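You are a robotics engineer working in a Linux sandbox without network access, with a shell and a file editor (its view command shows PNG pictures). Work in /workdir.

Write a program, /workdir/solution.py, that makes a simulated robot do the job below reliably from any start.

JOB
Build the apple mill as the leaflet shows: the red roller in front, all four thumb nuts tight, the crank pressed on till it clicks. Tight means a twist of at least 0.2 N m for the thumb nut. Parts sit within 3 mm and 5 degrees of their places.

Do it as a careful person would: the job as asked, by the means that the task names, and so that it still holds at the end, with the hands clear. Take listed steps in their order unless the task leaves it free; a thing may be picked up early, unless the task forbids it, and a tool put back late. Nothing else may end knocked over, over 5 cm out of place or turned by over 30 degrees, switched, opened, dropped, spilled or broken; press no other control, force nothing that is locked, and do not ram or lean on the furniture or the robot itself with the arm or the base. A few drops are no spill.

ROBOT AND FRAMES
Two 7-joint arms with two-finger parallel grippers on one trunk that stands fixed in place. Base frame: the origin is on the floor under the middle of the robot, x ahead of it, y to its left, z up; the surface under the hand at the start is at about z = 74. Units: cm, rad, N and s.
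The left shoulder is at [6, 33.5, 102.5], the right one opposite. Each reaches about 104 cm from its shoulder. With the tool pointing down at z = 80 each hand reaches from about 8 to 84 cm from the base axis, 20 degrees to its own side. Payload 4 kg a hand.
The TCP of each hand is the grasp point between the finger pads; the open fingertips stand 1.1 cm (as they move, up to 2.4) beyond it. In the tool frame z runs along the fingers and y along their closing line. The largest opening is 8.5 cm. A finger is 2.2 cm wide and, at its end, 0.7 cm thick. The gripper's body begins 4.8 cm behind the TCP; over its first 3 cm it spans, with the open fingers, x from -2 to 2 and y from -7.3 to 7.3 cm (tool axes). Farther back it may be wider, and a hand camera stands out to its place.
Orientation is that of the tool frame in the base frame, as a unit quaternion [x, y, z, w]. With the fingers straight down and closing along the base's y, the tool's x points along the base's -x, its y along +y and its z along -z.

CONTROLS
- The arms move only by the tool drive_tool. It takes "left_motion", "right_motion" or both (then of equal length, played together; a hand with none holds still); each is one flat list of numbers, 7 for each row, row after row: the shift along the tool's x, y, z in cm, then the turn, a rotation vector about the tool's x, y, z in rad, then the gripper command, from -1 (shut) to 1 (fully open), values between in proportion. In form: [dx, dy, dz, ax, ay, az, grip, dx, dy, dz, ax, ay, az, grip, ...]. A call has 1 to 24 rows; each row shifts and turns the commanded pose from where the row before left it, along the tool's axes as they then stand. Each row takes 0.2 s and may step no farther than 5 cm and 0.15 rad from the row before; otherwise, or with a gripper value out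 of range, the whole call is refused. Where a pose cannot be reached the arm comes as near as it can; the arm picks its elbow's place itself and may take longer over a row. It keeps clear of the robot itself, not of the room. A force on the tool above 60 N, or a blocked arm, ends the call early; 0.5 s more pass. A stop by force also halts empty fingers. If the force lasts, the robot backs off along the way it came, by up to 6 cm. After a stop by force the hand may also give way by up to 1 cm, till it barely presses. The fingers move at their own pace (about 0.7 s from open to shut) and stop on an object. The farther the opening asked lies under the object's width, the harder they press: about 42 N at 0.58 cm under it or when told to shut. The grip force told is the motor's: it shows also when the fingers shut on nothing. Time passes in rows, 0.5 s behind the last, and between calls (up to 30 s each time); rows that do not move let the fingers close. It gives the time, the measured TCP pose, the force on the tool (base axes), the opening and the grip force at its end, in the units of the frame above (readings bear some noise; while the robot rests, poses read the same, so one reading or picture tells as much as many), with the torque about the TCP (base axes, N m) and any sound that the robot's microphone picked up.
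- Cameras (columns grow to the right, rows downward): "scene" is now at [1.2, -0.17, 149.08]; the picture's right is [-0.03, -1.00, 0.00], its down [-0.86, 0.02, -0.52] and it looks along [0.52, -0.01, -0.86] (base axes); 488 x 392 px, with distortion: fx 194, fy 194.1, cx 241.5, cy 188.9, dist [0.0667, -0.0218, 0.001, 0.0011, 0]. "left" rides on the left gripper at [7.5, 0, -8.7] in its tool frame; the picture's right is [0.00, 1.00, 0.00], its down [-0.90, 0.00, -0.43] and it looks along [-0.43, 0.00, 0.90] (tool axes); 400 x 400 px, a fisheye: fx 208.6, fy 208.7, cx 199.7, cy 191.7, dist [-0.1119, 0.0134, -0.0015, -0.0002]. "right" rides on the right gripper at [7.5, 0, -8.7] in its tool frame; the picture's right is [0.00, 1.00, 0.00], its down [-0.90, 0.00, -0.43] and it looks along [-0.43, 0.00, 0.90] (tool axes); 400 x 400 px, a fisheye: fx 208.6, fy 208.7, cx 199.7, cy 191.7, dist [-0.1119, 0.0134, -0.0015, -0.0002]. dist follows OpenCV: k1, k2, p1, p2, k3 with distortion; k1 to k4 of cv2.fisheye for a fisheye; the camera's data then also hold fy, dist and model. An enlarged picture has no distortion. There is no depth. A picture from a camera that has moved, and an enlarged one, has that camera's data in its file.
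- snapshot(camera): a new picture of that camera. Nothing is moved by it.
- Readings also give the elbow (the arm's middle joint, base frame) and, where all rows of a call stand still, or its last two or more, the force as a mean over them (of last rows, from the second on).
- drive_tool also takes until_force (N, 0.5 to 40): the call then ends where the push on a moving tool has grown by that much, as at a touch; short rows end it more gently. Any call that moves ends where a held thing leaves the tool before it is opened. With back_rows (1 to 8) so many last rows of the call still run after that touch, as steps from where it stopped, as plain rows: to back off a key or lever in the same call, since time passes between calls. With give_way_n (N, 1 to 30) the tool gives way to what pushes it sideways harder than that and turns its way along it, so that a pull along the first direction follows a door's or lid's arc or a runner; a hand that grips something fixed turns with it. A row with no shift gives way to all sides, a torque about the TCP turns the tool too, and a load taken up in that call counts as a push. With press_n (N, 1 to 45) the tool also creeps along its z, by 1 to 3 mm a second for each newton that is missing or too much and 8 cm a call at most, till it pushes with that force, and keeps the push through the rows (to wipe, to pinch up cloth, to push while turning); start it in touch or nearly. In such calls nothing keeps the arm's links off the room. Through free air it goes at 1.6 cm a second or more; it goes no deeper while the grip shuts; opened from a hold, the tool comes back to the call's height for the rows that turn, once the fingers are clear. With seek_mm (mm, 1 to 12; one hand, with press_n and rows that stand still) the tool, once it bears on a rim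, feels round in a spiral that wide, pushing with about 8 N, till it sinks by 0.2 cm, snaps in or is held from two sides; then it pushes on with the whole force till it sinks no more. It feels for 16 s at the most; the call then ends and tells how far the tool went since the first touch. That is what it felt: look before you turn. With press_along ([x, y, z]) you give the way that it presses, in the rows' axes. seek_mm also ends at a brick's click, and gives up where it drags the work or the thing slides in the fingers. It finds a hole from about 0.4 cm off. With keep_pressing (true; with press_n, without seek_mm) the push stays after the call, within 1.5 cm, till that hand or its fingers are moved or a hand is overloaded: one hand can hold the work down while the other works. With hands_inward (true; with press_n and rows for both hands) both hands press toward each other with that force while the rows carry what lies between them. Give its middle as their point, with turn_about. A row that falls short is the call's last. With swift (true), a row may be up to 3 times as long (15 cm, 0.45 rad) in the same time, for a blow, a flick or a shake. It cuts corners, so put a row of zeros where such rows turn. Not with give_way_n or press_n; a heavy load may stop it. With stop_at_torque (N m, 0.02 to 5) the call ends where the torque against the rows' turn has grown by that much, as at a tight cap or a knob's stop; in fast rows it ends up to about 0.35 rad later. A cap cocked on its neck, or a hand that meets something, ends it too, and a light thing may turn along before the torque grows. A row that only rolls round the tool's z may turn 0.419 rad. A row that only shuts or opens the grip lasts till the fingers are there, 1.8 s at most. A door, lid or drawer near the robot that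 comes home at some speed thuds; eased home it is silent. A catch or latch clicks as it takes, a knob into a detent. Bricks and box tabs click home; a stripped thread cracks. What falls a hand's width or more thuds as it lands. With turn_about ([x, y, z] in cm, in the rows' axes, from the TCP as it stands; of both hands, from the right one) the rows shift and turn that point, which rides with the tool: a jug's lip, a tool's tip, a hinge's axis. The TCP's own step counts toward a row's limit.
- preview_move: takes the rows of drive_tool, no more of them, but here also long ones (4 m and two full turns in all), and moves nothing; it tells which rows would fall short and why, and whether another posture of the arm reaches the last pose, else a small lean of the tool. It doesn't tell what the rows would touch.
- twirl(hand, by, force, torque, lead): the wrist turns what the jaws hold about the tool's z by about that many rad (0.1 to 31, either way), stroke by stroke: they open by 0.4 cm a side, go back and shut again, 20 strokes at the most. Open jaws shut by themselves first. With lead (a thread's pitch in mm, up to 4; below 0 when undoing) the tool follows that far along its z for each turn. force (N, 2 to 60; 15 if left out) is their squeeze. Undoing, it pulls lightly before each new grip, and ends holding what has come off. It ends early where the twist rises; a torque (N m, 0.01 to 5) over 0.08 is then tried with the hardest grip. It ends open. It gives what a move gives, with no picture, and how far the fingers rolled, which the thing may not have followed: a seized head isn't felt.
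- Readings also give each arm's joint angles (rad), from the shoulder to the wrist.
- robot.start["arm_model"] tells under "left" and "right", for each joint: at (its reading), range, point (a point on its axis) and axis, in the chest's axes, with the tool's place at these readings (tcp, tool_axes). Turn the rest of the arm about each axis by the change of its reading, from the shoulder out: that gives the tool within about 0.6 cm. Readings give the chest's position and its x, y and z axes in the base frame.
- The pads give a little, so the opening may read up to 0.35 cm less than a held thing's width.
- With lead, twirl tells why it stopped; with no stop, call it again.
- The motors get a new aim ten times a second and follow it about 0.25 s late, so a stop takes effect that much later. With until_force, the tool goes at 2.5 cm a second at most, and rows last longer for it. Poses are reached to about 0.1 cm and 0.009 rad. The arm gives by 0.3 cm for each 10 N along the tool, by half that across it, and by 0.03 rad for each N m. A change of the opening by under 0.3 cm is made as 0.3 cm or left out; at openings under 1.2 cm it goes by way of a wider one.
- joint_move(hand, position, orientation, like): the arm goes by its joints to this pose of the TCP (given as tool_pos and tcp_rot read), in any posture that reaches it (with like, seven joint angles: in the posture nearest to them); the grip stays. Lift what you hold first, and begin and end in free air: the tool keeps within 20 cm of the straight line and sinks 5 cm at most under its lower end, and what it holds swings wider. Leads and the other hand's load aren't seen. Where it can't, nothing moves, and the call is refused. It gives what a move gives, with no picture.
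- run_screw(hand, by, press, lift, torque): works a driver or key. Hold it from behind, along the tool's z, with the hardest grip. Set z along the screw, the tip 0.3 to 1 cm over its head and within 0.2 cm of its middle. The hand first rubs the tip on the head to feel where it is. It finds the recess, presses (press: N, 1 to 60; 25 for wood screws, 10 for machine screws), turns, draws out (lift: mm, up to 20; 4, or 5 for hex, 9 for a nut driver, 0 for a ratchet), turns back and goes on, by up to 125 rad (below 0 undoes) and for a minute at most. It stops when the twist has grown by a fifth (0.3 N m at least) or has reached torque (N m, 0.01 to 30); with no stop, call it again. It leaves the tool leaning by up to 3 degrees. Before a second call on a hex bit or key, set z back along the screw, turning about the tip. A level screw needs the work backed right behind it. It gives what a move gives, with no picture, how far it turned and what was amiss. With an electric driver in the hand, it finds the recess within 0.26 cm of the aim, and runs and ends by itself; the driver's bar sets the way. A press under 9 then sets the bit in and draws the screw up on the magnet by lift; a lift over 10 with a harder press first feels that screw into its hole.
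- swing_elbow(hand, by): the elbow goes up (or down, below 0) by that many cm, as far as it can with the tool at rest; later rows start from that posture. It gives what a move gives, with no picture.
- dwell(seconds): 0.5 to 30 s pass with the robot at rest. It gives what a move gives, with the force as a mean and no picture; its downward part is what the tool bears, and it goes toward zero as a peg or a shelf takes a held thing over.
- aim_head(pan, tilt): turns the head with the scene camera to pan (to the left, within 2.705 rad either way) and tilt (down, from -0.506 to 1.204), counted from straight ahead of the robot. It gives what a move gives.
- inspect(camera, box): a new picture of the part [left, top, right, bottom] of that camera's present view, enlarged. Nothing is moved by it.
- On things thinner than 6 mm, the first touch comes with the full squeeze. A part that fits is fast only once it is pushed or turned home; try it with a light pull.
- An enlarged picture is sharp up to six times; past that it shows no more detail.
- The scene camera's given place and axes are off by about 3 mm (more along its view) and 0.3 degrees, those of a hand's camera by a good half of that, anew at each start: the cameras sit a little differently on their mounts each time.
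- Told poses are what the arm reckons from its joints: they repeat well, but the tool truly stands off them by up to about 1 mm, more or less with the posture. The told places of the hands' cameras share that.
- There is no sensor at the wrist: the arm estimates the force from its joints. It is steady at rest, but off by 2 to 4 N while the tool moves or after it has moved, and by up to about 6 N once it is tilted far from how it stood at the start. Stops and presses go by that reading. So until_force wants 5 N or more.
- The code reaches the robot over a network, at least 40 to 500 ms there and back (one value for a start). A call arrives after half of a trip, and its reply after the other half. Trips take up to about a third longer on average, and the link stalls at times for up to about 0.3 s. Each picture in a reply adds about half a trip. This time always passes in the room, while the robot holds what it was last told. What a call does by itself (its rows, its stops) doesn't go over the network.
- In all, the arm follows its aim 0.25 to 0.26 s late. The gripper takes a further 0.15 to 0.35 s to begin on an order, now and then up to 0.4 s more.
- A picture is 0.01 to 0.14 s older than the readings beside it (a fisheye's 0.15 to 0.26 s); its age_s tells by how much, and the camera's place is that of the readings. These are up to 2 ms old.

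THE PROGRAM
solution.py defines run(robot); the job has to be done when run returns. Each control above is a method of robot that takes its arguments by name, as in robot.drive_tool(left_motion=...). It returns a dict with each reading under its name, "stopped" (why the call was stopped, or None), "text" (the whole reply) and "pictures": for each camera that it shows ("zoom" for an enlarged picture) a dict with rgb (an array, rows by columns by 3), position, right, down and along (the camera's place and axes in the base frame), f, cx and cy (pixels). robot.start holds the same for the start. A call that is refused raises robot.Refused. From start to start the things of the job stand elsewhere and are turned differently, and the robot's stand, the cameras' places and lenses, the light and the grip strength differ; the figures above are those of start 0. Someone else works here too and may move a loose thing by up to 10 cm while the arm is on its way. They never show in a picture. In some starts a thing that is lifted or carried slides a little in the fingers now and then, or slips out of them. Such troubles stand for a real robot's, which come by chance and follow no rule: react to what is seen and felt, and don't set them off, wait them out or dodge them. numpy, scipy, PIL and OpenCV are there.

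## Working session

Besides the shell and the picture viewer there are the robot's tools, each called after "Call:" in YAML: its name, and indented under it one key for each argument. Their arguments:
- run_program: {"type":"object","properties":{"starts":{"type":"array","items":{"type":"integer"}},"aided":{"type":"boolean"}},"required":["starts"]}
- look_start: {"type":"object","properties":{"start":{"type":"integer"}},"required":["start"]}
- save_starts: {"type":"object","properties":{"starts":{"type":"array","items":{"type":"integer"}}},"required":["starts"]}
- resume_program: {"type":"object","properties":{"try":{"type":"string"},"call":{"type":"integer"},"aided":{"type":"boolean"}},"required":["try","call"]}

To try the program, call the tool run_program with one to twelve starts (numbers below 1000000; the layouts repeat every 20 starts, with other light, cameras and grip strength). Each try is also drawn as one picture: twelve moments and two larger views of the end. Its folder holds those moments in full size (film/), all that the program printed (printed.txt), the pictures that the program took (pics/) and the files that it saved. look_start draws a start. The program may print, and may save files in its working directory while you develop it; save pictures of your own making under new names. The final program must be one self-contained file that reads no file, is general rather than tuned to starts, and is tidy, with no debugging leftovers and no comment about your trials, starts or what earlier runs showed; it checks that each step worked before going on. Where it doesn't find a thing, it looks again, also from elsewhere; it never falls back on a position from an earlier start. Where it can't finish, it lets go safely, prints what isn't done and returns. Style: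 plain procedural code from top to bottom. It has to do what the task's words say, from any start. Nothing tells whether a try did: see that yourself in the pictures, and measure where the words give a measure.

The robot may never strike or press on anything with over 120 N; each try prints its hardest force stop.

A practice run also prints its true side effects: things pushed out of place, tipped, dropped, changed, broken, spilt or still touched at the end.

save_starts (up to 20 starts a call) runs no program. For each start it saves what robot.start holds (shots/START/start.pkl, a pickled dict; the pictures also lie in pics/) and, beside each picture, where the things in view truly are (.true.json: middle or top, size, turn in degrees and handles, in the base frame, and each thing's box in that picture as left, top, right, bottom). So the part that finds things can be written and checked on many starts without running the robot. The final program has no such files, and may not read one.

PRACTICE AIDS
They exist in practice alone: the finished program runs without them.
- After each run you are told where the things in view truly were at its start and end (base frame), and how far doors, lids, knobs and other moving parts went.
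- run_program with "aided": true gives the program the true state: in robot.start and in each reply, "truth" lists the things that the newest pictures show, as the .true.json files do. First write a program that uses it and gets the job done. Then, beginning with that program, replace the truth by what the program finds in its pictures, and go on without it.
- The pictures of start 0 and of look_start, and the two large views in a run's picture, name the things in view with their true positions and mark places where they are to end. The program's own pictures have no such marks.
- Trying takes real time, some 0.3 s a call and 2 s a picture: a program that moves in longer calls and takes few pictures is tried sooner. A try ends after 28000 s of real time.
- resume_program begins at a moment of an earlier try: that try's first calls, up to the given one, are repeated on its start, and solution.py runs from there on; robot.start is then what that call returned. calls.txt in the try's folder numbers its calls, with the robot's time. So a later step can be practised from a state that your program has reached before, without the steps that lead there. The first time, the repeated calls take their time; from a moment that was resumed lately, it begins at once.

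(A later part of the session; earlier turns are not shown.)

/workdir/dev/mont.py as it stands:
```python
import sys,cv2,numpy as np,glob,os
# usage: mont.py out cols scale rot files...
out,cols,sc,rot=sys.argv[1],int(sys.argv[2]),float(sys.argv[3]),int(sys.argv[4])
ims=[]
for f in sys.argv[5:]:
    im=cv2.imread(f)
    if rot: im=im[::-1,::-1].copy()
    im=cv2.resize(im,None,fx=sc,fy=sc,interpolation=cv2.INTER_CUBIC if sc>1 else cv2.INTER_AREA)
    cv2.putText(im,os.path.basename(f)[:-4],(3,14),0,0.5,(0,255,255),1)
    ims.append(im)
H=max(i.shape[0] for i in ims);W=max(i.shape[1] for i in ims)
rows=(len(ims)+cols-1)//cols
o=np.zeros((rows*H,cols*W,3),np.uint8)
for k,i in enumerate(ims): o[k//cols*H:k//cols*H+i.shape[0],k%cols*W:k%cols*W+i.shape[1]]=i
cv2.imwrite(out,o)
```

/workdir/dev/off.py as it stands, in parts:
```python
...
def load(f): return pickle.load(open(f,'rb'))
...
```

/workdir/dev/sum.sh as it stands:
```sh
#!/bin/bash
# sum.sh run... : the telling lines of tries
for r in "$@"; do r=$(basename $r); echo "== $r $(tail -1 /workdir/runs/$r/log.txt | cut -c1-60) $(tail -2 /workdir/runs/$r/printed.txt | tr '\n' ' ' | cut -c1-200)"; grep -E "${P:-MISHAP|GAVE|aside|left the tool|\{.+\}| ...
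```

Call:
run_program:
  starts: [0,1,2,3,4,5,6,7,8,9,10,11]
  aided: true

```text
start 0: the program ran to its end; ended at 441 s after 269 calls; force stops 0; side effects: none; picture: runs/020_start0/film.png
truly, at the start (base frame, cm): pulp pan middle [42.9, 48.1, 76.5], turned 82.0 degrees; bearing block middle [29.3, 6.8, 75.3], turned 75.0 degrees; bearing block middle [57.8, 21.9, 75.3], turned 111.0 degrees; bearing block middle [33.9, 18.7, 75.3], turned 157.0 degrees; bearing block middle [46.3, -10.2, 75.3], turned -137.0 degrees; drive roller middle [44.1, 24.1, 77.1], turned 180.0 degrees; idle roller middle [51.9, 25.5, 77.1], turned 0.0 degrees; clamp bar middle [35.1, 0.6, 75.0], turned -177.0 degrees; clamp bar middle [62.5, -20.5, 75.0], turned 86.0 degrees; apple hopper middle [47.2, -44.7, 78.8], turned -152.0 degrees; thumb nut middle [34.2, -11.1, 74.8], turned -112.0 degrees; thumb nut middle [31.8, -17.9, 74.8], turned -103.0 degrees; thumb nut middle [51.3, -16.1, 74.8], turned -105.0 degrees; thumb nut middle [28.5, -8.7, 74.8], turned -78.0 degrees; mill crank middle [44.7, -27.7, 75.1], turned -161.0 degrees; mill leaflet middle [73.5, 26.4, 87.3], turned -82.0 degrees
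truly, at the end (base frame, cm): pulp pan middle [46.8, 3.0, 77.3], turned -90.0 degrees; bearing block middle [51.6, -3.4, 85.0], turned 90.0 degrees; bearing block middle [51.6, 9.4, 85.0], turned 90.0 degrees; bearing block middle [46.4, 9.4, 85.0], turned 90.0 degrees; bearing block middle [46.4, -10.2, 75.3], turned -137.0 degrees; drive roller middle [44.1, 24.1, 77.1], turned 180.0 degrees; idle roller middle [51.9, 25.5, 77.1], turned 0.0 degrees; clamp bar middle [35.1, 0.6, 75.0], turned -177.0 degrees; clamp bar middle [62.5, -20.5, 75.0], turned 86.0 degrees; apple hopper middle [47.2, -44.7, 78.8], turned -152.0 degrees; thumb nut middle [34.2, -11.1, 74.8], turned -112.0 degrees; thumb nut middle [31.8, -17.9, 74.8], turned -103.0 degrees; thumb nut middle [51.3, -16.1, 74.8], turned -105.0 degrees; thumb nut middle [28.5, -8.7, 74.8], turned -78.0 degrees; mill crank middle [44.7, -27.7, 75.1], turned -161.0 degrees
Stopped: the arm found no way
Not done: block, white roller, red roller, bar, bar, nut, nut, nut, nut, hopper, crank

start 1: the program ran to its end; ended at 1587 s after 452 calls; force stops 0; side effects: none; picture: runs/020_start1/film.png
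truly, at the start (base frame, cm): pulp pan middle [41.1, 37.7, 76.5], turned -156.0 degrees; bearing block middle [47.2, 4.4, 75.3], turned 123.0 degrees; bearing block middle [26.1, -4.1, 75.3], turned -102.0 degrees; bearing block middle [32.6, -15.7, 75.3], turned 112.0 degrees; bearing block middle [27.6, 17.9, 75.3], turned 65.0 degrees; drive roller middle [39.1, 14.2, 77.1], turned -180.0 degrees; idle roller middle [46.9, 15.5, 77.1], turned 0.0 degrees; clamp bar middle [60.7, -13.5, 75.0], turned -158.0 degrees; clamp bar middle [45.6, -24.7, 75.0], turned -87.0 degrees; apple hopper middle [56.4, -41.2, 78.8], turned -2.0 degrees; thumb nut middle [40.7, -30.4, 74.8], turned -79.0 degrees; thumb nut middle [26.4, -27.3, 74.8], turned -60.0 degrees; thumb nut middle [31.1, -20.8, 74.8], turned -56.0 degrees; thumb nut middle [33.2, -30.8, 74.8], turned 119.0 degrees; mill crank middle [40.0, -43.8, 75.1], turned -53.0 degrees; mill leaflet middle [65.3, 17.9, 87.3], turned -91.0 degrees
truly, at the end (base frame, cm): pulp pan middle [41.8, -7.0, 77.3], turned -89.0 degrees; bearing block middle [41.5, -13.4, 85.0], turned 90.0 degrees; bearing block middle [46.6, -0.6, 85.0], turned -90.0 degrees; bearing block middle [41.4, -0.6, 85.0], turned 90.0 degrees; bearing block middle [46.6, -13.4, 85.0], turned 91.0 degrees; drive roller middle [41.4, -8.2, 85.6], turned 180.0 degrees; idle roller middle [46.6, -7.0, 85.6], turned 1.0 degrees; clamp bar middle [44.0, -13.4, 87.4], turned -90.0 degrees; clamp bar middle [44.0, -0.6, 87.4], turned -90.0 degrees; apple hopper middle [44.0, -6.9, 92.1], turned -91.0 degrees; thumb nut middle [50.2, -0.6, 88.2], turned -81.0 degrees; thumb nut middle [50.2, -13.4, 88.2], turned 163.0 degrees; thumb nut middle [37.8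, -0.6, 88.2], turned -101.0 degrees; thumb nut middle [37.8, -13.4, 88.2], turned 98.0 degrees; mill crank middle [41.4, -19.0, 82.2], turned 177.0 degrees
The apple mill is built.

start 2: the program ran to its end; ended at 439 s after 291 calls; force stops 0; side effects: none; picture: runs/020_start2/film.png
truly, at the start (base frame, cm): pulp pan middle [42.8, 39.3, 76.5], turned -75.0 degrees; bearing block middle [53.2, 9.9, 75.3], turned -57.0 degrees; bearing block middle [26.4, 1.6, 75.3], turned 125.0 degrees; bearing block middle [52.4, 28.0, 75.3], turned 122.0 degrees; bearing block middle [27.7, 7.7, 75.3], turned 140.0 degrees; drive roller middle [39.1, 14.1, 77.1], turned 180.0 degrees; idle roller middle [46.9, 15.5, 77.1], turned 0.0 degrees; clamp bar middle [53.5, -21.9, 75.0], turned -88.0 degrees; clamp bar middle [48.9, -38.5, 75.0], turned -25.0 degrees; apple hopper middle [67.9, -40.8, 78.8], turned 141.0 degrees; thumb nut middle [40.2, -26.4, 74.8], turned -119.0 degrees; thumb nut middle [28.6, -25.6, 74.8], turned -117.0 degrees; thumb nut middle [46.4, -28.2, 74.8], turned -85.0 degrees; thumb nut middle [34.9, -24.1, 74.8], turned -107.0 degrees; mill crank middle [32.5, -36.4, 75.1], turned -35.0 degrees; mill leaflet middle [69.6, 4.0, 87.3], turned -92.0 degrees
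truly, at the end (base frame, cm): pulp pan middle [41.8, -7.0, 77.3], turned -90.0 degrees; bearing block middle [46.6, -13.4, 85.0], turned -90.0 degrees; bearing block middle [46.6, -0.6, 85.0], turned 90.0 degrees; bearing block middle [52.4, 28.2, 75.3], turned 122.0 degrees; bearing block middle [41.4, -0.6, 85.0], turned 90.0 degrees; drive roller middle [39.1, 14.1, 77.1], turned 180.0 degrees; idle roller middle [46.9, 15.5, 77.1], turned 0.0 degrees; clamp bar middle [53.5, -21.9, 75.0], turned -88.0 degrees; clamp bar middle [48.9, -38.5, 75.0], turned -25.0 degrees; apple hopper middle [67.9, -40.8, 78.8], turned 141.0 degrees; thumb nut middle [40.2, -26.4, 74.8], turned -119.0 degrees; thumb nut middle [28.6, -25.6, 74.8], turned -117.0 degrees; thumb nut middle [46.4, -28.2, 74.8], turned -85.0 degrees; thumb nut middle [34.9, -24.1, 74.8], turned -107.0 degrees; mill crank middle [32.5, -36.4, 75.1], turned -35.0 degrees
Stopped: the arm found no way
Not done: block, white roller, red roller, bar, bar, nut, nut, nut, nut, hopper, crank

start 3: the program ran to its end; ended at 1846 s after 521 calls; force stops 0; side effects: none; picture: runs/020_start3/film.png
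truly, at the start (base frame, cm): pulp pan middle [43.1, 35.7, 76.5], turned 157.0 degrees; bearing block middle [28.5, 11.9, 75.3], turned 134.0 degrees; bearing block middle [28.3, 24.1, 75.3], turned -135.0 degrees; bearing block middle [33.5, 15.0, 75.3], turned -107.0 degrees; bearing block middle [32.1, 28.7, 75.3], turned -77.0 degrees; drive roller middle [39.1, 9.2, 77.1], turned -180.0 degrees; idle roller middle [46.9, 10.5, 77.1], turned 0.0 degrees; clamp bar middle [49.6, -28.5, 75.0], turned -87.0 degrees; clamp bar middle [54.8, -18.0, 75.0], turned -7.0 degrees; apple hopper middle [53.8, -44.1, 78.8], turned 51.0 degrees; thumb nut middle [26.1, -27.7, 74.8], turned -93.0 degrees; thumb nut middle [32.7, -40.4, 74.8], turned -119.0 degrees; thumb nut middle [28.0, -18.5, 74.8], turned -65.0 degrees; thumb nut middle [36.7, -29.8, 74.8], turned -68.0 degrees; mill crank middle [30.8, -54.0, 75.1], turned 72.0 degrees; mill leaflet middle [64.9, 12.6, 87.3], turned -90.0 degrees
truly, at the end (base frame, cm): pulp pan middle [41.8, -12.2, 77.3], turned -90.0 degrees; bearing block middle [46.6, -18.4, 85.0], turned 90.0 degrees; bearing block middle [41.4, -5.6, 85.0], turned -90.0 degrees; bearing block middle [46.6, -5.5, 85.0], turned -90.0 degrees; bearing block middle [41.5, -18.4, 85.0], turned -90.0 degrees; drive roller middle [41.4, -13.2, 85.6], turned 0.0 degrees; idle roller middle [46.6, -12.0, 85.6], turned 0.0 degrees; clamp bar middle [44.0, -5.6, 87.4], turned -90.0 degrees; clamp bar middle [44.1, -18.3, 87.4], turned -90.0 degrees; apple hopper middle [53.8, -44.1, 78.8], turned 51.0 degrees; thumb nut middle [26.3, -29.8, 74.8], turned -95.0 degrees; thumb nut middle [37.8, -18.4, 88.2], turned -130.0 degrees; thumb nut middle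 [37.8, -5.6, 88.2], turned -93.0 degrees; thumb nut middle [50.2, -5.6, 88.2], turned -79.0 degrees; mill crank middle [30.8, -54.0, 75.1], turned 72.0 degrees; nutrient tin middle [39.0, 81.0, 74.9], turned -98.0 degrees
Stopped: it could not be gripped well
Not done: nut, hopper, crank

start 4: the program ran to its end; ended at 628 s after 382 calls; force stops 0; side effects: none; picture: runs/020_start4/film.png
truly, at the start (base frame, cm): pulp pan middle [37.0, 48.2, 76.5], turned -134.0 degrees; bearing block middle [24.3, 14.6, 75.3], turned -83.0 degrees; bearing block middle [54.9, 14.6, 75.3], turned -20.0 degrees; bearing block middle [55.0, 20.9, 75.3], turned 173.0 degrees; bearing block middle [27.5, 2.9, 75.3], turned -174.0 degrees; drive roller middle [39.1, 19.2, 77.1], turned -180.0 degrees; idle roller middle [46.9, 20.5, 77.1], turned 0.0 degrees; clamp bar middle [46.0, -32.8, 75.0], turned -83.0 degrees; clamp bar middle [65.2, -16.0, 75.0], turned 106.0 degrees; apple hopper middle [49.0, -47.1, 78.8], turned 171.0 degrees; thumb nut middle [39.0, -26.0, 74.8], turned -111.0 degrees; thumb nut middle [22.9, -9.4, 74.8], turned -75.0 degrees; thumb nut middle [30.9, -12.9, 74.8], turned -89.0 degrees; thumb nut middle [26.6, -20.3, 74.8], turned -104.0 degrees; mill crank middle [29.2, -39.7, 75.1], turned 64.0 degrees; mill leaflet middle [68.1, 14.7, 87.3], turned -90.0 degrees
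truly, at the end (base frame, cm): pulp pan middle [41.8, -2.0, 77.3], turned -90.0 degrees; bearing block middle [41.5, -8.4, 85.0], turned -90.0 degrees; bearing block middle [46.6, -8.4, 85.0], turned -89.0 degrees; bearing block middle [46.6, 4.5, 85.0], turned 90.0 degrees; bearing block middle [41.4, 4.4, 85.0], turned -90.0 degrees; drive roller middle [41.5, -3.5, 85.6], turned 0.0 degrees; idle roller middle [46.6, -2.0, 85.6], turned 1.0 degrees; clamp bar middle [46.2, -32.9, 75.0], turned -83.0 degrees; clamp bar middle [65.2, -16.0, 75.0], turned 106.0 degrees; apple hopper middle [49.0, -47.1, 78.8], turned 171.0 degrees; thumb nut middle [39.0, -26.0, 74.8], turned -111.0 degrees; thumb nut middle [22.9, -9.4, 74.8], turned -75.0 degrees; thumb nut middle [30.9, -12.9, 74.8], turned -89.0 degrees; thumb nut middle [26.6, -20.3, 74.8], turned -104.0 degrees; mill crank middle [29.2, -39.7, 75.1], turned 64.0 degrees
Stopped: the arm found no way
Not done: bar, bar, nut, nut, nut, nut, hopper, crank

start 5: the program ran to its end; ended at 392 s after 171 calls; force stops 0; side effects: none; picture: runs/020_start5/film.png
truly, at the start (base frame, cm): pulp pan middle [49.3, 36.9, 76.5], turned -158.0 degrees; bearing block middle [30.7, 29.9, 75.3], turned 22.0 degrees; bearing block middle [33.0, 9.9, 75.3], turned -86.0 degrees; bearing block middle [60.4, -2.0, 75.3], turned -149.0 degrees; bearing block middle [59.7, -20.0, 75.3], turned 67.0 degrees; drive roller middle [44.1, 9.2, 77.1], turned -180.0 degrees; idle roller middle [51.9, 10.5, 77.1], turned 0.0 degrees; clamp bar middle [32.9, -4.9, 75.0], turned -15.0 degrees; clamp bar middle [61.7, -31.0, 75.0], turned 78.0 degrees; apple hopper middle [60.7, -49.5, 78.8], turned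 -5.0 degrees; thumb nut middle [30.8, -25.3, 74.8], turned 53.0 degrees; thumb nut middle [37.1, -38.7, 74.8], turned -93.0 degrees; thumb nut middle [47.8, -32.2, 74.8], turned -72.0 degrees; thumb nut middle [45.1, -39.1, 74.8], turned -83.0 degrees; mill crank middle [37.2, -57.0, 75.1], turned -161.0 degrees; mill leaflet middle [75.5, 10.4, 87.3], turned -87.0 degrees
truly, at the end (base frame, cm): pulp pan middle [46.8, -12.0, 77.3], turned -90.0 degrees; bearing block middle [51.6, -18.4, 85.0], turned -90.0 degrees; bearing block middle [51.6, -5.6, 85.0], turned -90.0 degrees; bearing block middle [60.4, -2.0, 75.3], turned -149.0 degrees; bearing block middle [46.4, -5.6, 85.0], turned 90.0 degrees; drive roller middle [44.1, 9.2, 77.1], turned -180.0 degrees; idle roller middle [51.9, 10.5, 77.1], turned 0.0 degrees; clamp bar middle [32.9, -4.9, 75.0], turned -15.0 degrees; clamp bar middle [61.7, -31.0, 75.0], turned 78.0 degrees; apple hopper middle [60.7, -49.5, 78.8], turned -5.0 degrees; thumb nut middle [30.8, -25.3, 74.8], turned 53.0 degrees; thumb nut middle [37.1, -38.7, 74.8], turned -93.0 degrees; thumb nut middle [47.8, -32.2, 74.8], turned -72.0 degrees; thumb nut middle [45.1, -39.1, 74.8], turned -83.0 degrees; mill crank middle [37.2, -57.0, 75.1], turned -161.0 degrees
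Stopped: the arm found no way
Not done: block, white roller, red roller, bar, bar, nut, nut, nut, nut, hopper, crank

start 6: the program ran to its end; ended at 1563 s after 443 calls; force stops 0; side effects: none; picture: runs/020_start6/film.png
truly, at the start (base frame, cm): pulp pan middle [50.4, 48.9, 76.5], turned 158.0 degrees; bearing block middle [65.7, 32.5, 75.3], turned -164.0 degrees; bearing block middle [62.3, 38.8, 75.3], turned -8.0 degrees; bearing block middle [35.0, 8.1, 75.3], turned 175.0 degrees; bearing block middle [38.3, 22.2, 75.3], turned -160.0 degrees; drive roller middle [49.1, 24.2, 77.1], turned -180.0 degrees; idle roller middle [56.9, 25.5, 77.1], turned 0.0 degrees; clamp bar middle [67.6, 20.9, 75.0], turned -178.0 degrees; clamp bar middle [71.4, -14.4, 75.0], turned 137.0 degrees; apple hopper middle [77.6, -34.4, 78.8], turned -111.0 degrees; thumb nut middle [34.8, -5.1, 74.8], turned -59.0 degrees; thumb nut middle [37.2, -19.1, 74.8], turned 133.0 degrees; thumb nut middle [50.8, -14.3, 74.8], turned -99.0 degrees; thumb nut middle [43.1, -10.2, 74.8], turned 2.0 degrees; mill crank middle [42.3, -34.8, 77.0], turned -111.0 degrees; mill leaflet middle [80.9, 15.0, 87.3], turned -90.0 degrees
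truly, at the end (base frame, cm): pulp pan middle [51.7, 2.9, 77.3], turned -91.0 degrees; bearing block middle [56.6, -3.3, 85.0], turned -90.0 degrees; bearing block middle [56.5, 9.5, 85.0], turned -90.0 degrees; bearing block middle [51.4, -3.4, 85.0], turned 90.0 degrees; bearing block middle [51.3, 9.4, 85.0], turned -90.0 degrees; drive roller middle [51.3, 1.7, 85.6], turned 0.0 degrees; idle roller middle [56.5, 2.9, 85.6], turned 0.0 degrees; clamp bar middle [54.0, 9.4, 87.4], turned -90.0 degrees; clamp bar middle [54.0, -3.4, 87.4], turned 90.0 degrees; apple hopper middle [54.0, 2.9, 92.1], turned -90.0 degrees; thumb nut middle [60.2, 9.4, 88.2], turned -75.0 degrees; thumb nut middle [47.8, 9.4, 88.2], turned 106.0 degrees; thumb nut middle [47.8, -3.4, 88.2], turned -29.0 degrees; mill crank middle [51.3, -9.0, 82.2], turned 179.0 degrees
The apple mill is built.

start 7: the program ran to its end; ended at 1489 s after 424 calls; force stops 0; side effects: none; picture: runs/020_start7/film.png
truly, at the start (base frame, cm): pulp pan middle [53.6, 37.0, 76.5], turned 146.0 degrees; bearing block middle [58.9, 14.1, 75.3], turned -162.0 degrees; bearing block middle [28.6, 7.8, 75.3], turned 127.0 degrees; bearing block middle [35.9, -1.4, 75.3], turned -107.0 degrees; bearing block middle [36.4, -11.8, 75.3], turned -155.0 degrees; drive roller middle [44.1, 14.2, 77.1], turned -180.0 degrees; idle roller middle [51.9, 15.5, 77.1], turned 0.0 degrees; clamp bar middle [59.8, -15.3, 75.0], turned -15.0 degrees; clamp bar middle [62.0, -28.0, 75.0], turned -104.0 degrees; apple hopper middle [56.2, -45.4, 78.8], turned -115.0 degrees; thumb nut middle [28.7, -20.9, 74.8], turned -106.0 degrees; thumb nut middle [39.7, -35.3, 74.8], turned -60.0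 degrees; thumb nut middle [44.1, -22.5, 74.8], turned 34.0 degrees; thumb nut middle [33.1, -29.8, 74.8], turned -75.0 degrees; mill crank middle [27.7, -34.6, 77.0], turned -92.0 degrees; mill leaflet middle [75.1, 17.8, 87.3], turned -94.0 degrees
truly, at the end (base frame, cm): pulp pan middle [46.8, -7.1, 77.3], turned -90.0 degrees; bearing block middle [51.6, -0.5, 85.0], turned -90.0 degrees; bearing block middle [51.6, -13.4, 85.0], turned 90.0 degrees; bearing block middle [46.4, -0.6, 85.0], turned -90.0 degrees; bearing block middle [46.5, -13.4, 85.0], turned -90.0 degrees; drive roller middle [46.4, -8.3, 85.6], turned 0.0 degrees; idle roller middle [51.6, -7.1, 85.6], turned 0.0 degrees; clamp bar middle [49.0, -13.4, 87.4], turned -90.0 degrees; clamp bar middle [49.1, -0.5, 87.4], turned -90.0 degrees; apple hopper middle [49.1, -6.9, 92.1], turned -91.0 degrees; thumb nut middle [55.2, -13.4, 88.2], turned -133.0 degrees; thumb nut middle [55.2, -0.6, 88.2], turned -75.0 degrees; thumb nut middle [42.8, -13.4, 88.2], turned 162.0 degrees; thumb nut middle [42.8, -0.6, 88.2], turned -103.0 degrees; mill crank middle [46.5, -19.1, 82.2], turned 2.0 degrees
The apple mill is built.

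start 8: the program ran to its end; ended at 774 s after 376 calls; force stops 0; side effects: ml nut1 is still touched; ml nut3 is still touched; picture: runs/020_start8/film.png
truly, at the start (base frame, cm): pulp pan middle [54.2, 40.8, 76.5], turned 104.0 degrees; bearing block middle [34.8, -1.9, 75.3], turned 55.0 degrees; bearing block middle [41.3, 7.9, 75.3], turned -50.0 degrees; bearing block middle [43.0, 2.2, 75.3], turned -122.0 degrees; bearing block middle [33.9, 29.1, 75.3], turned -132.0 degrees; drive roller middle [49.1, 14.2, 77.1], turned -180.0 degrees; idle roller middle [56.9, 15.5, 77.1], turned 0.0 degrees; clamp bar middle [39.9, -11.8, 75.0], turned -144.0 degrees; clamp bar middle [68.3, -20.7, 75.0], turned -87.0 degrees; apple hopper middle [59.2, -36.2, 78.8], turned 108.0 degrees; thumb nut middle [34.6, -21.6, 74.8], turned -89.0 degrees; thumb nut middle [38.1, -26.9, 74.8], turned 28.0 degrees; thumb nut middle [49.3, -23.3, 74.8], turned -104.0 degrees; thumb nut middle [43.8, -28.0, 74.8], turned -85.0 degrees; mill crank middle [41.6, -36.5, 75.1], turned -157.0 degrees
truly, at the end (base frame, cm): pulp pan middle [51.8, -7.0, 77.3], turned -90.0 degrees; bearing block middle [56.6, -13.3, 85.0], turned 90.0 degrees; bearing block middle [56.6, -0.6, 85.0], turned -90.0 degrees; bearing block middle [51.4, -0.6, 85.0], turned -91.0 degrees; bearing block middle [51.4, -13.4, 85.0], turned -90.0 degrees; drive roller middle [51.4, -8.4, 85.6], turned 0.0 degrees; idle roller middle [56.6, -7.3, 85.6], turned 0.0 degrees; clamp bar middle [54.1, -13.4, 87.4], turned -90.0 degrees; clamp bar middle [53.9, -0.5, 87.4], turned -90.0 degrees; apple hopper middle [59.2, -36.2, 78.8], turned 108.0 degrees; thumb nut middle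 [34.6, -21.6, 74.8], turned -89.0 degrees; thumb nut middle [60.2, -0.6, 88.8], turned -7.0 degrees; thumb nut middle [49.3, -23.3, 74.8], turned -104.0 degrees; thumb nut middle [58.2, 0.6, 88.1], turned 159.0 degrees; mill crank middle [41.6, -36.5, 75.1], turned -157.0 degrees; mill leaflet middle [79.2, 7.4, 87.3], turned -86.0 degrees
The right hand is not parked: the arm was stopped on its way
Stopped: the arm was stopped on its way
Not done: nut, nut, nut, nut, hopper, crank

start 9: the program ran to its end; ended at 1626 s after 444 calls; force stops 0; side effects: none; picture: runs/020_start9/film.png
truly, at the start (base frame, cm): pulp pan middle [46.9, 41.4, 76.5], turned 54.0 degrees; bearing block middle [36.6, -4.4, 75.3], turned -40.0 degrees; bearing block middle [62.3, 36.0, 75.3], turned 2.0 degrees; bearing block middle [36.3, 20.2, 75.3], turned 27.0 degrees; bearing block middle [37.6, -11.9, 75.3], turned -3.0 degrees; drive roller middle [49.1, 19.2, 77.1], turned -180.0 degrees; idle roller middle [56.9, 20.5, 77.1], turned 0.0 degrees; clamp bar middle [58.0, -15.5, 75.0], turned -74.0 degrees; clamp bar middle [61.4, -24.5, 75.0], turned -66.0 degrees; apple hopper middle [63.2, -43.5, 78.8], turned 115.0 degrees; thumb nut middle [33.5, -10.6, 74.8], turned -108.0 degrees; thumb nut middle [35.4, -25.4, 74.8], turned -89.0 degrees; thumb nut middle [40.7, -17.3, 74.8], turned -42.0 degrees; thumb nut middle [47.2, -24.6, 74.8], turned -57.0 degrees; mill crank middle [44.0, -43.7, 75.1], turned -97.0 degrees; mill leaflet middle [79.8, 21.9, 87.3], turned -87.0 degrees
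truly, at the end (base frame, cm): pulp pan middle [51.8, -2.1, 77.3], turned -90.0 degrees; bearing block middle [56.7, -8.4, 85.0], turned -90.0 degrees; bearing block middle [56.6, 4.5, 85.0], turned 90.0 degrees; bearing block middle [51.4, 4.5, 85.0], turned 90.0 degrees; bearing block middle [51.4, -8.4, 85.0], turned -90.0 degrees; drive roller middle [51.4, -3.3, 85.6], turned -180.0 degrees; idle roller middle [56.7, -2.0, 85.6], turned 0.0 degrees; clamp bar middle [54.1, -8.3, 87.4], turned -90.0 degrees; clamp bar middle [54.0, 4.4, 87.4], turned -90.0 degrees; apple hopper middle [54.0, -1.9, 92.1], turned 89.0 degrees; thumb nut middle [60.2, 4.4, 88.2], turned -123.0 degrees; thumb nut middle [60.2, -8.4, 88.2], turned -127.0 degrees; thumb nut middle [47.8, 4.4, 88.2], turned -70.0 degrees; thumb nut middle [47.8, -8.4, 88.2], turned -68.0 degrees; mill crank middle [51.2, -14.0, 82.3], turned -180.0 degrees
The apple mill is built.

start 10: the program ran to its end; ended at 575 s after 360 calls; force stops 0; side effects: none; picture: runs/020_start10/film.png
truly, at the start (base frame, cm): pulp pan middle [45.4, 52.0, 76.5], turned -41.0 degrees; bearing block middle [32.8, 36.8, 75.3], turned -98.0 degrees; bearing block middle [25.7, 7.7, 75.3], turned 143.0 degrees; bearing block middle [28.4, 25.1, 75.3], turned -145.0 degrees; bearing block middle [30.9, 13.2, 75.3], turned 40.0 degrees; drive roller middle [39.1, 24.1, 77.1], turned 180.0 degrees; idle roller middle [46.9, 25.5, 77.1], turned 0.0 degrees; clamp bar middle [58.4, -8.4, 75.0], turned -55.0 degrees; clamp bar middle [47.3, -19.8, 75.0], turned -96.0 degrees; apple hopper middle [68.3, -33.4, 78.8], turned -83.0 degrees; thumb nut middle [24.0, -4.2, 74.8], turned 2.0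 degrees; thumb nut middle [27.0, -11.9, 74.8], turned -99.0 degrees; thumb nut middle [43.1, -12.5, 74.8], turned 137.0 degrees; thumb nut middle [33.4, -22.7, 74.8], turned -113.0 degrees; mill crank middle [41.8, -31.0, 75.1], turned 77.0 degrees; mill leaflet middle [67.4, 27.0, 87.3], turned -93.0 degrees
truly, at the end (base frame, cm): pulp pan middle [41.8, 2.9, 77.3], turned -89.0 degrees; bearing block middle [46.6, 9.4, 85.0], turned -90.0 degrees; bearing block middle [41.4, -3.4, 85.0], turned 90.0 degrees; bearing block middle [46.6, -3.4, 85.0], turned -90.0 degrees; bearing block middle [41.4, 9.4, 85.0], turned 90.0 degrees; drive roller middle [41.4, 1.4, 85.6], turned 0.0 degrees; idle roller middle [46.7, 2.8, 85.6], turned 0.0 degrees; clamp bar middle [58.4, -8.4, 75.0], turned -55.0 degrees; clamp bar middle [47.4, -19.9, 75.0], turned -96.0 degrees; apple hopper middle [68.3, -33.4, 78.8], turned -83.0 degrees; thumb nut middle [24.0, -4.2, 74.8], turned 2.0 degrees; thumb nut middle [27.0, -11.9, 74.8], turned -99.0 degrees; thumb nut middle [43.1, -12.5, 74.8], turned 137.0 degrees; thumb nut middle [33.4, -22.7, 74.8], turned -113.0 degrees; mill crank middle [41.8, -31.0, 75.1], turned 77.0 degrees
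Stopped: the arm found no way
Not done: bar, bar, nut, nut, nut, nut, hopper, crank

start 11: the program ran to its end; ended at 297 s after 183 calls; force stops 0; side effects: none; picture: runs/020_start11/film.png
truly, at the start (base frame, cm): pulp pan middle [44.7, 49.3, 76.5], turned 179.0 degrees; bearing block middle [31.8, -6.4, 75.3], turned 25.0 degrees; bearing block middle [23.4, 6.4, 75.3], turned -89.0 degrees; bearing block middle [55.2, 27.8, 75.3], turned 33.0 degrees; bearing block middle [52.6, 35.9, 75.3], turned 56.0 degrees; drive roller middle [39.1, 24.1, 77.1], turned 180.0 degrees; idle roller middle [46.9, 25.5, 77.1], turned 0.0 degrees; clamp bar middle [54.4, -12.9, 75.0], turned -87.0 degrees; clamp bar middle [54.0, -18.6, 75.0], turned -79.0 degrees; apple hopper middle [48.4, -34.4, 78.8], turned -25.0 degrees; thumb nut middle [22.5, 0.0, 74.8], turned -161.0 degrees; thumb nut middle [24.8, -9.4, 74.8], turned -103.0 degrees; thumb nut middle [40.0, -13.7, 74.8], turned -93.0 degrees; thumb nut middle [35.6, -15.5, 74.8], turned -98.0 degrees; mill crank middle [31.0, -25.2, 75.1], turned -172.0 degrees; mill leaflet middle [69.1, 25.3, 87.3], turned -93.0 degrees
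truly, at the end (base frame, cm): pulp pan middle [44.7, 49.3, 76.5], turned 179.0 degrees; bearing block middle [31.8, -6.4, 75.3], turned 25.0 degrees; bearing block middle [23.4, 6.4, 75.3], turned -89.0 degrees; bearing block middle [55.2, 27.8, 75.3], turned 33.0 degrees; bearing block middle [52.6, 35.9, 75.3], turned 56.0 degrees; drive roller middle [39.1, 24.1, 77.1], turned 180.0 degrees; idle roller middle [46.9, 25.5, 77.1], turned 0.0 degrees; clamp bar middle [54.4, -12.9, 75.0], turned -87.0 degrees; clamp bar middle [54.0, -18.6, 75.0], turned -79.0 degrees; apple hopper middle [48.4, -34.4, 78.8], turned -25.0 degrees; thumb nut middle [22.5, 0.0, 74.8], turned -161.0 degrees; thumb nut middle [24.8, -9.4, 74.8], turned -103.0 degrees; thumb nut middle [40.0, -13.7, 74.8], turned -93.0 degrees; thumb nut middle [35.6, -15.5, 74.8], turned -98.0 degrees; mill crank middle [31.0, -25.2, 75.1], turned -172.0 degrees
Stopped: the arm found no way
Not done: pan, block, block, block, block, white roller, red roller, bar, bar, nut, nut, nut, nut, hopper, crank
```

```bash
cd /workdir && N=9 W=120 dev/sum.sh runs/020_start{0,1,2,3,4,5,6,7,8,9,10,11}
```

```text
== 020_start0 [269|440]     swing_elbow | right hand out of reach, approac Stopped: the arm found no way Not done: block, white roller, red roller, bar, bar, nut, nut, nut, nut, hopper, crank 
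[141|269] MISHAP the arm found no way
[153|282] MISHAP the arm found no way
[165|294] MISHAP the arm found no way
[189|332] MISHAP the arm found no way
[201|344] MISHAP the arm found no way
[213|356] MISHAP the arm found no way
[237|396] MISHAP the arm found no way
[249|409] MISHAP the arm found no way
[261|421] MISHAP the arm found no way
== 020_start1 [451|1583] CHECKPOINT crank The apple mill is built. 
[55|107] MISHAP the fingers did not close on the pan as meant
[59|112] MISHAP the pan is not where it was
[156|293] plan block left aside [  0.24   0.38   2.98 150.35  82.81 -19.79] 5.250676525564858 0.1
[239|456]     drive_tool | stopped in row 5 (right hand): the held thing left the tool; the commanded pose is now the me
[239|456] MISHAP the bar slipped out of the fingers
[434|1547]     drive_tool | heard: snap
== 020_start2 [280|439]     swing_elbow | left hand out of reach, approach Stopped: the arm found no way Not done: block, white roller, red roller, bar, bar, nut, nut, nut, nut, hopper, crank 
[150|270] MISHAP the arm found no way
[162|282] MISHAP the arm found no way
[174|293] MISHAP the arm found no way
[198|331] MISHAP the arm found no way
[210|343] MISHAP the arm found no way
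[222|354] MISHAP the arm found no way
[247|397] MISHAP the arm found no way
[259|408] MISHAP the arm found no way
[271|420] MISHAP the arm found no way
== 020_start3 [521|1846]     swing_elbow | right hand out of reach, approa Stopped: it could not be gripped well Not done: nut, hopper, crank 
[112|215] MISHAP the fingers did not close on the block as meant
[116|222] MISHAP the block is not where it was
[167|308]     drive_tool | stopped in row 5 (right hand): the held thing left the tool; the commanded pose is now the me
[167|308] MISHAP the block slipped out of the fingers
[384|1400] plan nut right aside [  0.45   0.     2.81 178.46  -0.   -23.49] 5.05 -2.5
[397|1445] plan nut right aside [  0.45   0.     2.8  178.46  -0.   -23.46] 5.05 -3.0
[408|1481] plan nut right aside [  0.45   0.     2.8  178.46  -0.   -23.46] 5.05 -3.0
[420|1518] plan nut right aside [  0.45   0.     2.8  178.46  -0.   -23.46] 5.05 -3.0
[431|1554] plan nut right aside [  0.45   0.     2.8  178.46  -0.   -23.46] 5.05 -3.0
== 020_start4 [370|628]     swing_elbow | right hand out of reach, approac Stopped: the arm found no way Not done: bar, bar, nut, nut, nut, nut, hopper, crank 
[58|118] MISHAP the fingers did not close on the pan as meant
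[62|123] MISHAP the pan is not where it was
[240|441] MISHAP the arm found no way
[252|454] MISHAP the arm found no way
[264|467] MISHAP the arm found no way
[288|509] MISHAP the arm found no way
[300|523] MISHAP the arm found no way
[312|536] MISHAP the arm found no way
[336|578] MISHAP the arm found no way
== 020_start5 [171|392] GAVE UP block Stopped: the arm found no way Not done: block, white roller, red roller, bar, bar, nut, nut, nut, nut, hopper, crank 
[146|278] plan block left aside [  -0.     -0.      3.04 -156.25  -89.37   -0.  ] 5.247425571708014 -1.3
[149|292] MISHAP the arm found no way
[149|292] plan block left aside [  -0.     -0.      3.04 -156.25  -89.37   -0.  ] 5.247425571708014 -1.8
[151|301] MISHAP the arm found no way
[151|301] plan block left aside [  -0.     -0.      3.04 -156.25  -89.37   -0.  ] 5.247425571708014 -1.8
[153|310] MISHAP the arm found no way
[153|310] plan block left aside [  -0.     -0.      3.04 -156.25  -89.37   -0.  ] 5.247425571708014 -1.8
[155|320] MISHAP the arm found no way
[155|320] plan block left aside [  -0.     -0.      3.04 -156.25  -89.37   -0.  ] 5.247425571708014 -1.8
== 020_start6 [441|1557] CHECKPOINT crank The apple mill is built. 
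[218|406]     drive_tool | heard: thud / stopped in row 5 (right hand): the held thing left the tool; the commanded pose
[218|406] MISHAP the bar slipped out of the fingers
[229|425]     drive_tool | heard: thud / stopped in row 4 (right hand): the held thing left the tool; the commanded pose
[229|425] MISHAP the bar slipped out of the fingers
[239|442] MISHAP the fingers did not close on the bar as meant
[243|447] MISHAP the bar is not where it was
[396|1473] MISHAP the arm found no way
[425|1526]     drive_tool | heard: snap
== 020_start7 [422|1484] CHECKPOINT crank The apple mill is built. 
[407|1456]     drive_tool | heard: snap
== 020_start8 [376|774]     drive_tool | stops so far: 12 / stopped in row Stopped: the arm was stopped on its way Not done: nut, nut, nut, nut, hopper, crank 
[247|481] MISHAP the nut is not to be seen in its place
[344|720] MISHAP the nut did not come tight
[356|740] MISHAP the arm fell short
[358|744] MISHAP the arm was stopped on its way
[360|747] MISHAP the arm was stopped on its way
[362|750] MISHAP the arm was stopped on its way
[364|754] MISHAP the arm was stopped on its way
[366|757] MISHAP the arm was stopped on its way
[368|760] MISHAP the arm was stopped on its way
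== 020_start9 [443|1622] CHECKPOINT crank The apple mill is built. 
[104|218] MISHAP the fingers did not close on the block as meant
[108|226] MISHAP the block is not where it was
[413|1550]     drive_tool | heard: snap
== 020_start10 [346|571] GAVE UP bar Stopped: the arm found no way Not done: bar, bar, nut, nut, nut, nut, hopper, crank 
[220|398] MISHAP the arm found no way
[232|411] MISHAP the arm found no way
[244|424] MISHAP the arm found no way
[268|465] MISHAP the arm found no way
[280|477] MISHAP the arm found no way
[292|490] MISHAP the arm found no way
[316|531] MISHAP the arm found no way
[328|544] MISHAP the arm found no way
[340|558] MISHAP the arm found no way
== 020_start11 [181|294]     drive_tool | left hand out of reach, approache Stopped: the arm found no way Not done: pan, block, block, block, block, white roller, red roller, bar, bar, nut, nut, nut, nut, hopper, crank 
[58|131] MISHAP the arm found no way
[69|146] MISHAP the arm found no way
[80|160] MISHAP the arm found no way
[91|174] MISHAP the arm found no way
[102|188] MISHAP the arm found no way
[113|202] MISHAP the arm found no way
[124|216] MISHAP the arm found no way
[135|231] MISHAP the arm found no way
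[146|245] MISHAP the arm found no way
```

```bash
cd /workdir && show(){ echo "== $1"; awk -F'[][|]' -v a=$2 -v b=$3 '$2>=a && $2<=b' runs/$1/log.txt | cut -c1-${4:-170}; }; show 020_start0 120 141; show 020_start2 128 150; show 020_start11 40 58; show 020_start5 138 149
```

```text
== 020_start0
[121|235] placed block [0.88 0.87 0.42 0.41] [0.01 0.07 0.06] [-0.2   1.84  0.04] TRUE [ 0.01 -0.   -0.02] yaw 90.0 tilt 0
[121|235] CHECKPOINT block
[121|235] plan block right  [ -0.62   0.     4.11   0.   165.     0.  ] 4.0 -1.8
[126|248] look block [0.79 0.79 0.64 0.54] [ 0.    0.01 -0.02  0.    0.   -1.2 ]
[129|255] gripped 1.61 1.6 [ 0.03  0.06 -0.03 -0.33 -0.05 -0.06]
[131|260]     drive_tool | right hand out of reach, approached as far as the arm can: row 8 (row 8: joint 1 at its end (1 is at the shoulder); short by 1.0 cm and 0.105 r
[132|260]     swing_elbow | right hand out of reach, approached as far as the arm can: row 1
[133|262]     drive_tool | right hand out of reach, approached as far as the arm can: row 2 (row 2: joint 1 at its end (1 is at the shoulder); short by 1.1 cm and 0.105 r
[134|262]     swing_elbow | right hand out of reach, approached as far as the arm can: row 1
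[135|263]     drive_tool | right hand out of reach, approached as far as the arm can: row 1 (row 1: joint 1 at its end (1 is at the shoulder); short by 1.5 cm and 0.0 rad
[136|264]     drive_tool | right hand out of reach, approached as far as the arm can: row 2 (row 2: joint 1 at its end (1 is at the shoulder); short by 2.6 cm and 0.105 r
[137|265]     swing_elbow | right hand out of reach, approached as far as the arm can: row 1
[138|266]     drive_tool | right hand out of reach, approached as far as the arm can: row 1 (row 1: joint 1 at its end (1 is at the shoulder); short by 2.9 cm and 0.0 rad
[139|267]     drive_tool | right hand out of reach, approached as far as the arm can: row 2 (row 2: joint 1 at its end (1 is at the shoulder); short by 3.8 cm and 0.105 r
[140|268]     swing_elbow | right hand out of reach, approached as far as the arm can: row 1
[141|269]     drive_tool | right hand out of reach, approached as far as the arm can: row 1 (row 1: joint 1 at its end (1 is at the shoulder); short by 2.8 cm and 0.0 rad
[141|269] MISHAP the arm found no way
== 020_start2
[128|234] placed block [0.88 0.91 0.39 0.39] [-0.07 -0.05 -0.  ] [ 0.09 -0.25 -0.03] TRUE [0.08 0.02 0.11] yaw 90.0 tilt 0
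[128|234] CHECKPOINT block
[128|234] plan block left  [  0.     0.     3.95   0.   180.     0.  ] 4.0 -2.6
[132|247]     swing_elbow | left hand out of reach, approached as far as the arm can: row 1
[135|249] look block [0.77 0.76 0.6  0.53] [ 0.13 -0.17 -0.02  0.   -0.    0.12]
[138|256] gripped 1.6 1.6 [-0.03  0.09  0.01  0.14 -0.07  0.02]
[140|261]     drive_tool | left hand out of reach, approached as far as the arm can: row 10 (row 10: joint 1 at its end (1 is at the shoulder); short by 4.4 cm and 0.052 
[141|262]     swing_elbow | left hand out of reach, approached as far as the arm can: row 1
[142|263]     drive_tool | left hand out of reach, approached as far as the arm can: row 2 (row 2: joint 1 at its end (1 is at the shoulder); short by 4.3 cm and 0.052 ra
[143|264]     swing_elbow | left hand out of reach, approached as far as the arm can: row 1
[144|265]     drive_tool | left hand out of reach, approached as far as the arm can: row 2 (row 2: joint 1 at its end (1 is at the shoulder); short by 2.1 cm and 0.017 ra
[145|266]     drive_tool | left hand out of reach, approached as far as the arm can: row 2 (row 2: joint 1 at its end (1 is at the shoulder); short by 3.9 cm and 0.052 ra
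[146|267]     swing_elbow | left hand out of reach, approached as far as the arm can: row 1
[147|268]     drive_tool | left hand out of reach, approached as far as the arm can: row 1 (row 1: joint 1 at its end (1 is at the shoulder); short by 1.8 cm and 0.0 rad)
[148|268]     drive_tool | left hand out of reach, approached as far as the arm can: row 2 (row 2: joint 1 at its end (1 is at the shoulder); short by 4.1 cm and 0.052 ra
[149|269]     swing_elbow | left hand out of reach, approached as far as the arm can: row 1
[150|270]     drive_tool | left hand out of reach, approached as far as the arm can: row 1 (row 1: joint 1 at its end (1 is at the shoulder); short by 3.0 cm and 0.0 rad)
[150|270] MISHAP the arm found no way
== 020_start11
[40|98] cal left 0.68 [43.98  3.12 74.04  0.1  -0.1  -0.13]
[42|106]     swing_elbow | left hand out of reach, approached as far as the arm can: row 1
[44|107] cal left 0.8 [43.85  2.91 74.06  0.    0.31 -0.17]
[47|112] cal left 0.76 [43.88  3.08 74.08  0.24  0.1  -0.15]
[47|112] correction left [ 0.05 -0.1   0.06 -0.07  0.16  0.  ] [44.01  2.95 73.99 -0.01  0.01 -0.11]
[47|112] frame [44.01  2.95 73.99 -0.01  0.01 -0.11] [44.    2.95 73.98 -0.01  0.01 -0.15] {}
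[47|112] CHECKPOINT ready
[47|112] plan pan left  [ -9.92   0.     4.9    0.   165.     0.  ] 4.6 -3.9
[48|118]     drive_tool | left hand out of reach, approached as far as the arm can: row 13 (row 13: joint 1 at its end (1 is at the shoulder); short by 1.3 cm and 0.035 r
[49|119]     swing_elbow | left hand out of reach, approached as far as the arm can: row 1
[50|120]     drive_tool | left hand out of reach, approached as far as the arm can: row 2 (row 2: joint 1 at its end (1 is at the shoulder); short by 2.8 cm and 0.07 rad)
[51|122]     swing_elbow | left hand out of reach, approached as far as the arm can: row 1
[52|124]     drive_tool | left hand out of reach, approached as far as the arm can: row 4 (row 4: joint 1 at its end (1 is at the shoulder); short by 2.2 cm and 0.017 rad
[53|125]     drive_tool | left hand out of reach, approached as far as the arm can: row 2 (row 2: joint 1 at its end (1 is at the shoulder); short by 3.9 cm and 0.035 rad
[54|126]     swing_elbow | left hand out of reach, approached as far as the arm can: row 1
[55|127]     drive_tool | left hand out of reach, approached as far as the arm can: row 1 (row 1: joint 1 at its end (1 is at the shoulder); short by 1.8 cm and 0.017 rad
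[56|129]     drive_tool | left hand out of reach, approached as far as the arm can: row 2 (row 2: joint 1 at its end (1 is at the shoulder); short by 2.9 cm and 0.035 rad
[57|130]     swing_elbow | left hand out of reach, approached as far as the arm can: row 1
[58|131]     drive_tool | left hand out of reach, approached as far as the arm can: row 1 (row 1: joint 1 at its end (1 is at the shoulder); short by 1.7 cm and 0.0 rad)
[58|131] MISHAP the arm found no way
[58|131] plan pan left  [ -9.92   0.     4.9    0.   165.     0.  ] 4.6 -3.9
== 020_start5
[138|264]    wide 0.83 0.83 [ 0.    0.    0.01  0.03 -0.17 -0.04]
[138|264] held 0.83 [ 0.01  0.    0.    0.02 -0.21 -0.05] frame 0.89 165 [ 0.    0.04 -0.  ] 0.01 TRUE [0.2  0.09 0.13] yaw 89.0 tilt 2
[138|264] off [-0.07  0.04  0.02  0.17 -0.05 -0.38]
[141|269]     drive_tool | stopped in row 6 (right hand): TOUCH
[141|269] down [-0.06  0.04  1.16  0.1   0.07  0.18] [-0.3 -1.3  1.5]
[142|274]     drive_tool | the right tool went since the first touch: [-0.2, -0.04, -1.24] / stopped in row 2 (right hand): it sank and bears again, or is held from two s
[142|274] seek [ 0.24  0.01 -0.09 -0.6  -0.85  0.21] [-1.4  0.   1.1]
[146|278] placed block [0.86 0.55 0.37 0.4 ] [-0.01 -0.02 -0.01] [-0.18 -0.95 -0.22] TRUE [-0.05  0.09  0.03] yaw 90.0 tilt 0
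[146|278] CHECKPOINT block
[146|278] plan block left aside [  -0.     -0.      3.04 -156.25  -89.37   -0.  ] 5.247425571708014 -1.3
[149|292] MISHAP the arm found no way
[149|292] plan block left aside [  -0.     -0.      3.04 -156.25  -89.37   -0.  ] 5.247425571708014 -1.8
```

```bash
cd /workdir && python3 - <<'E'
import pickle,numpy as np
np.set_printoptions(precision=3,suppress=True,linewidth=150)
s=pickle.load(open('shots/0/start.pkl','rb'))
for h in ('left','right'):
    for k,v in s['arm_model'][h].items(): print(h,k,np.array(v).tolist())
print([k for k in s])
E
grep -h "joint 1" runs/020_start{0,2,4,10,11}/log.txt | cut -c1-420 | awk 'NR%25==1' | head -8; grep -ho "joint [0-9] at its end\|out of reach.*(row [0-9]*: [a-z ]*" runs/0[12]*/log.txt runs/01*/printed.txt | sed 's/row [0-9]*//g' | sort | uniq -c; python3 dev/mont.py /tmp/a.jpg 3 1.0 0 $(for s in 0 2 11 4 10 5; do ls runs/020_start$s/film/* | tail -1; done); ls runs/020_start0/film
```

```text
left at [-0.05952, 0.14713, -0.44733, 1.50849, 0.06336, 1.49976, 2.7543]
left range [[-3.05433, 3.05433], [-2.19911, 2.19911], [-3.05433, 3.05433], [0.03491, 2.53073], [-3.05433, 3.05433], [-2.04204, 2.04204], [-3.05433, 3.05433]]
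left point [[6.0, 33.0, -12.84], [5.97, 33.54, 0.0], [9.01, 34.36, 20.81], [11.85, 33.95, 41.66], [30.86, 25.49, 40.24], [40.63, 21.48, 39.49], [40.63, 21.45, 22.75]]
left axis [[0.0, 0.0, -1.0], [-0.0595, 0.9982, 0.0], [0.1463, 0.0087, 0.9892], [0.3736, 0.9254, -0.0634], [0.9233, -0.3775, -0.0703], [0.3784, 0.9256, -0.0003], [0.0005, -0.0005, -1.0]]
left slides [False, False, False, False, False, False, False]
left tcp [40.64, 21.44, 8.54]
left tool_axes [[-1.0, 0.0008, -0.0005], [0.0008, 1.0, -0.0005], [0.0005, -0.0005, -1.0]]
right at [0.2892, 0.37298, -0.39881, 1.22958, 0.14207, 1.56382, 2.47523]
right range [[-3.05433, 3.05433], [-2.19911, 2.19911], [-3.05433, 3.05433], [0.03491, 2.53073], [-3.05433, 3.05433], [-2.04204, 2.04204], [-3.05433, 3.05433]]
right point [[6.0, -33.0, -12.84], [6.15, -33.52, 0.0], [13.68, -31.94, 19.59], [20.64, -29.26, 39.27], [36.67, -15.92, 39.26], [45.0, -9.38, 39.21], [45.02, -9.34, 22.47]]
right axis [[0.0, 0.0, 1.0], [-0.2852, 0.9585, 0.0], [-0.3492, -0.1039, -0.9313], [-0.6094, 0.7801, 0.1415], [-0.7876, -0.6161, 0.0048], [-0.6161, 0.7876, -0.0001], [-0.0018, -0.0012, 1.0]]
right slides [False, False, False, False, False, False, False]
right tcp [45.05, -9.33, 8.26]
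right tool_axes [[-1.0, 0.0025, -0.0018], [0.0025, 1.0, 0.0012], [0.0018, 0.0012, -1.0]]
['stopped', 'text', 't', 'left_tool_pos', 'left_tcp_rot', 'left_ft_force', 'left_ft_torque', 'left_finger_gap', 'left_grip_force', 'left_joint angles', 'left_elbow', 'right_tool_pos', 'right_tcp_rot', 'right_ft_force', 'right_ft_torque', 'right_finger_gap', 'right_grip_force', 'right_joint angles', 'right_elbow', 'chest position', 'chest axes', 'head pan, tilt', 'pictures', 'arm_model']
[131|260]     drive_tool | right hand out of reach, approached as far as the arm can: row 8 (row 8: joint 1 at its end (1 is at the shoulder); short by 1.0 cm and 0.105 rad)
[183|326]     drive_tool | right hand out of reach, approached as far as the arm can: row 1 (row 1: joint 1 at its end (1 is at the shoulder); short by 1.0 cm and 0.0 rad)
[232|390]     drive_tool | right hand out of reach, approached as far as the arm can: row 2 (row 2: joint 1 at its end (1 is at the shoulder); short by 3.8 cm and 0.087 rad)
[148|268]     drive_tool | left hand out of reach, approached as far as the arm can: row 2 (row 2: joint 1 at its end (1 is at the shoulder); short by 4.1 cm and 0.052 rad)
[200|334]     drive_tool | left hand out of reach, approached as far as the arm can: row 2 (row 2: joint 1 at its end (1 is at the shoulder); short by 4.3 cm and 0.035 rad)
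[251|401]     drive_tool | left hand out of reach, approached as far as the arm can: row 2 (row 2: joint 1 at its end (1 is at the shoulder); short by 3.7 cm and 0.052 rad)
[247|449]     drive_tool | right hand out of reach, approached as far as the arm can: row 2 (row 2: joint 1 at its end (1 is at the shoulder); short by 3.7 cm and 0.017 rad)
[297|520]     drive_tool | right hand out of reach, approached as far as the arm can: row 1 (row 1: joint 1 at its end (1 is at the shoulder); short by 2.0 cm and 0.017 rad)
    381 out of reach, approached as far as the arm can:  (: joint 
      4 out of reach, approached as far as the arm can:  (: the arm would meet the robot
00_0s.png
01_40s.png
02_65s.png
03_85s.png
04_113s.png
05_141s.png
06_179s.png
07_211s.png
08_262s.png
09_306s.png
10_381s.png
11_441s.png
```

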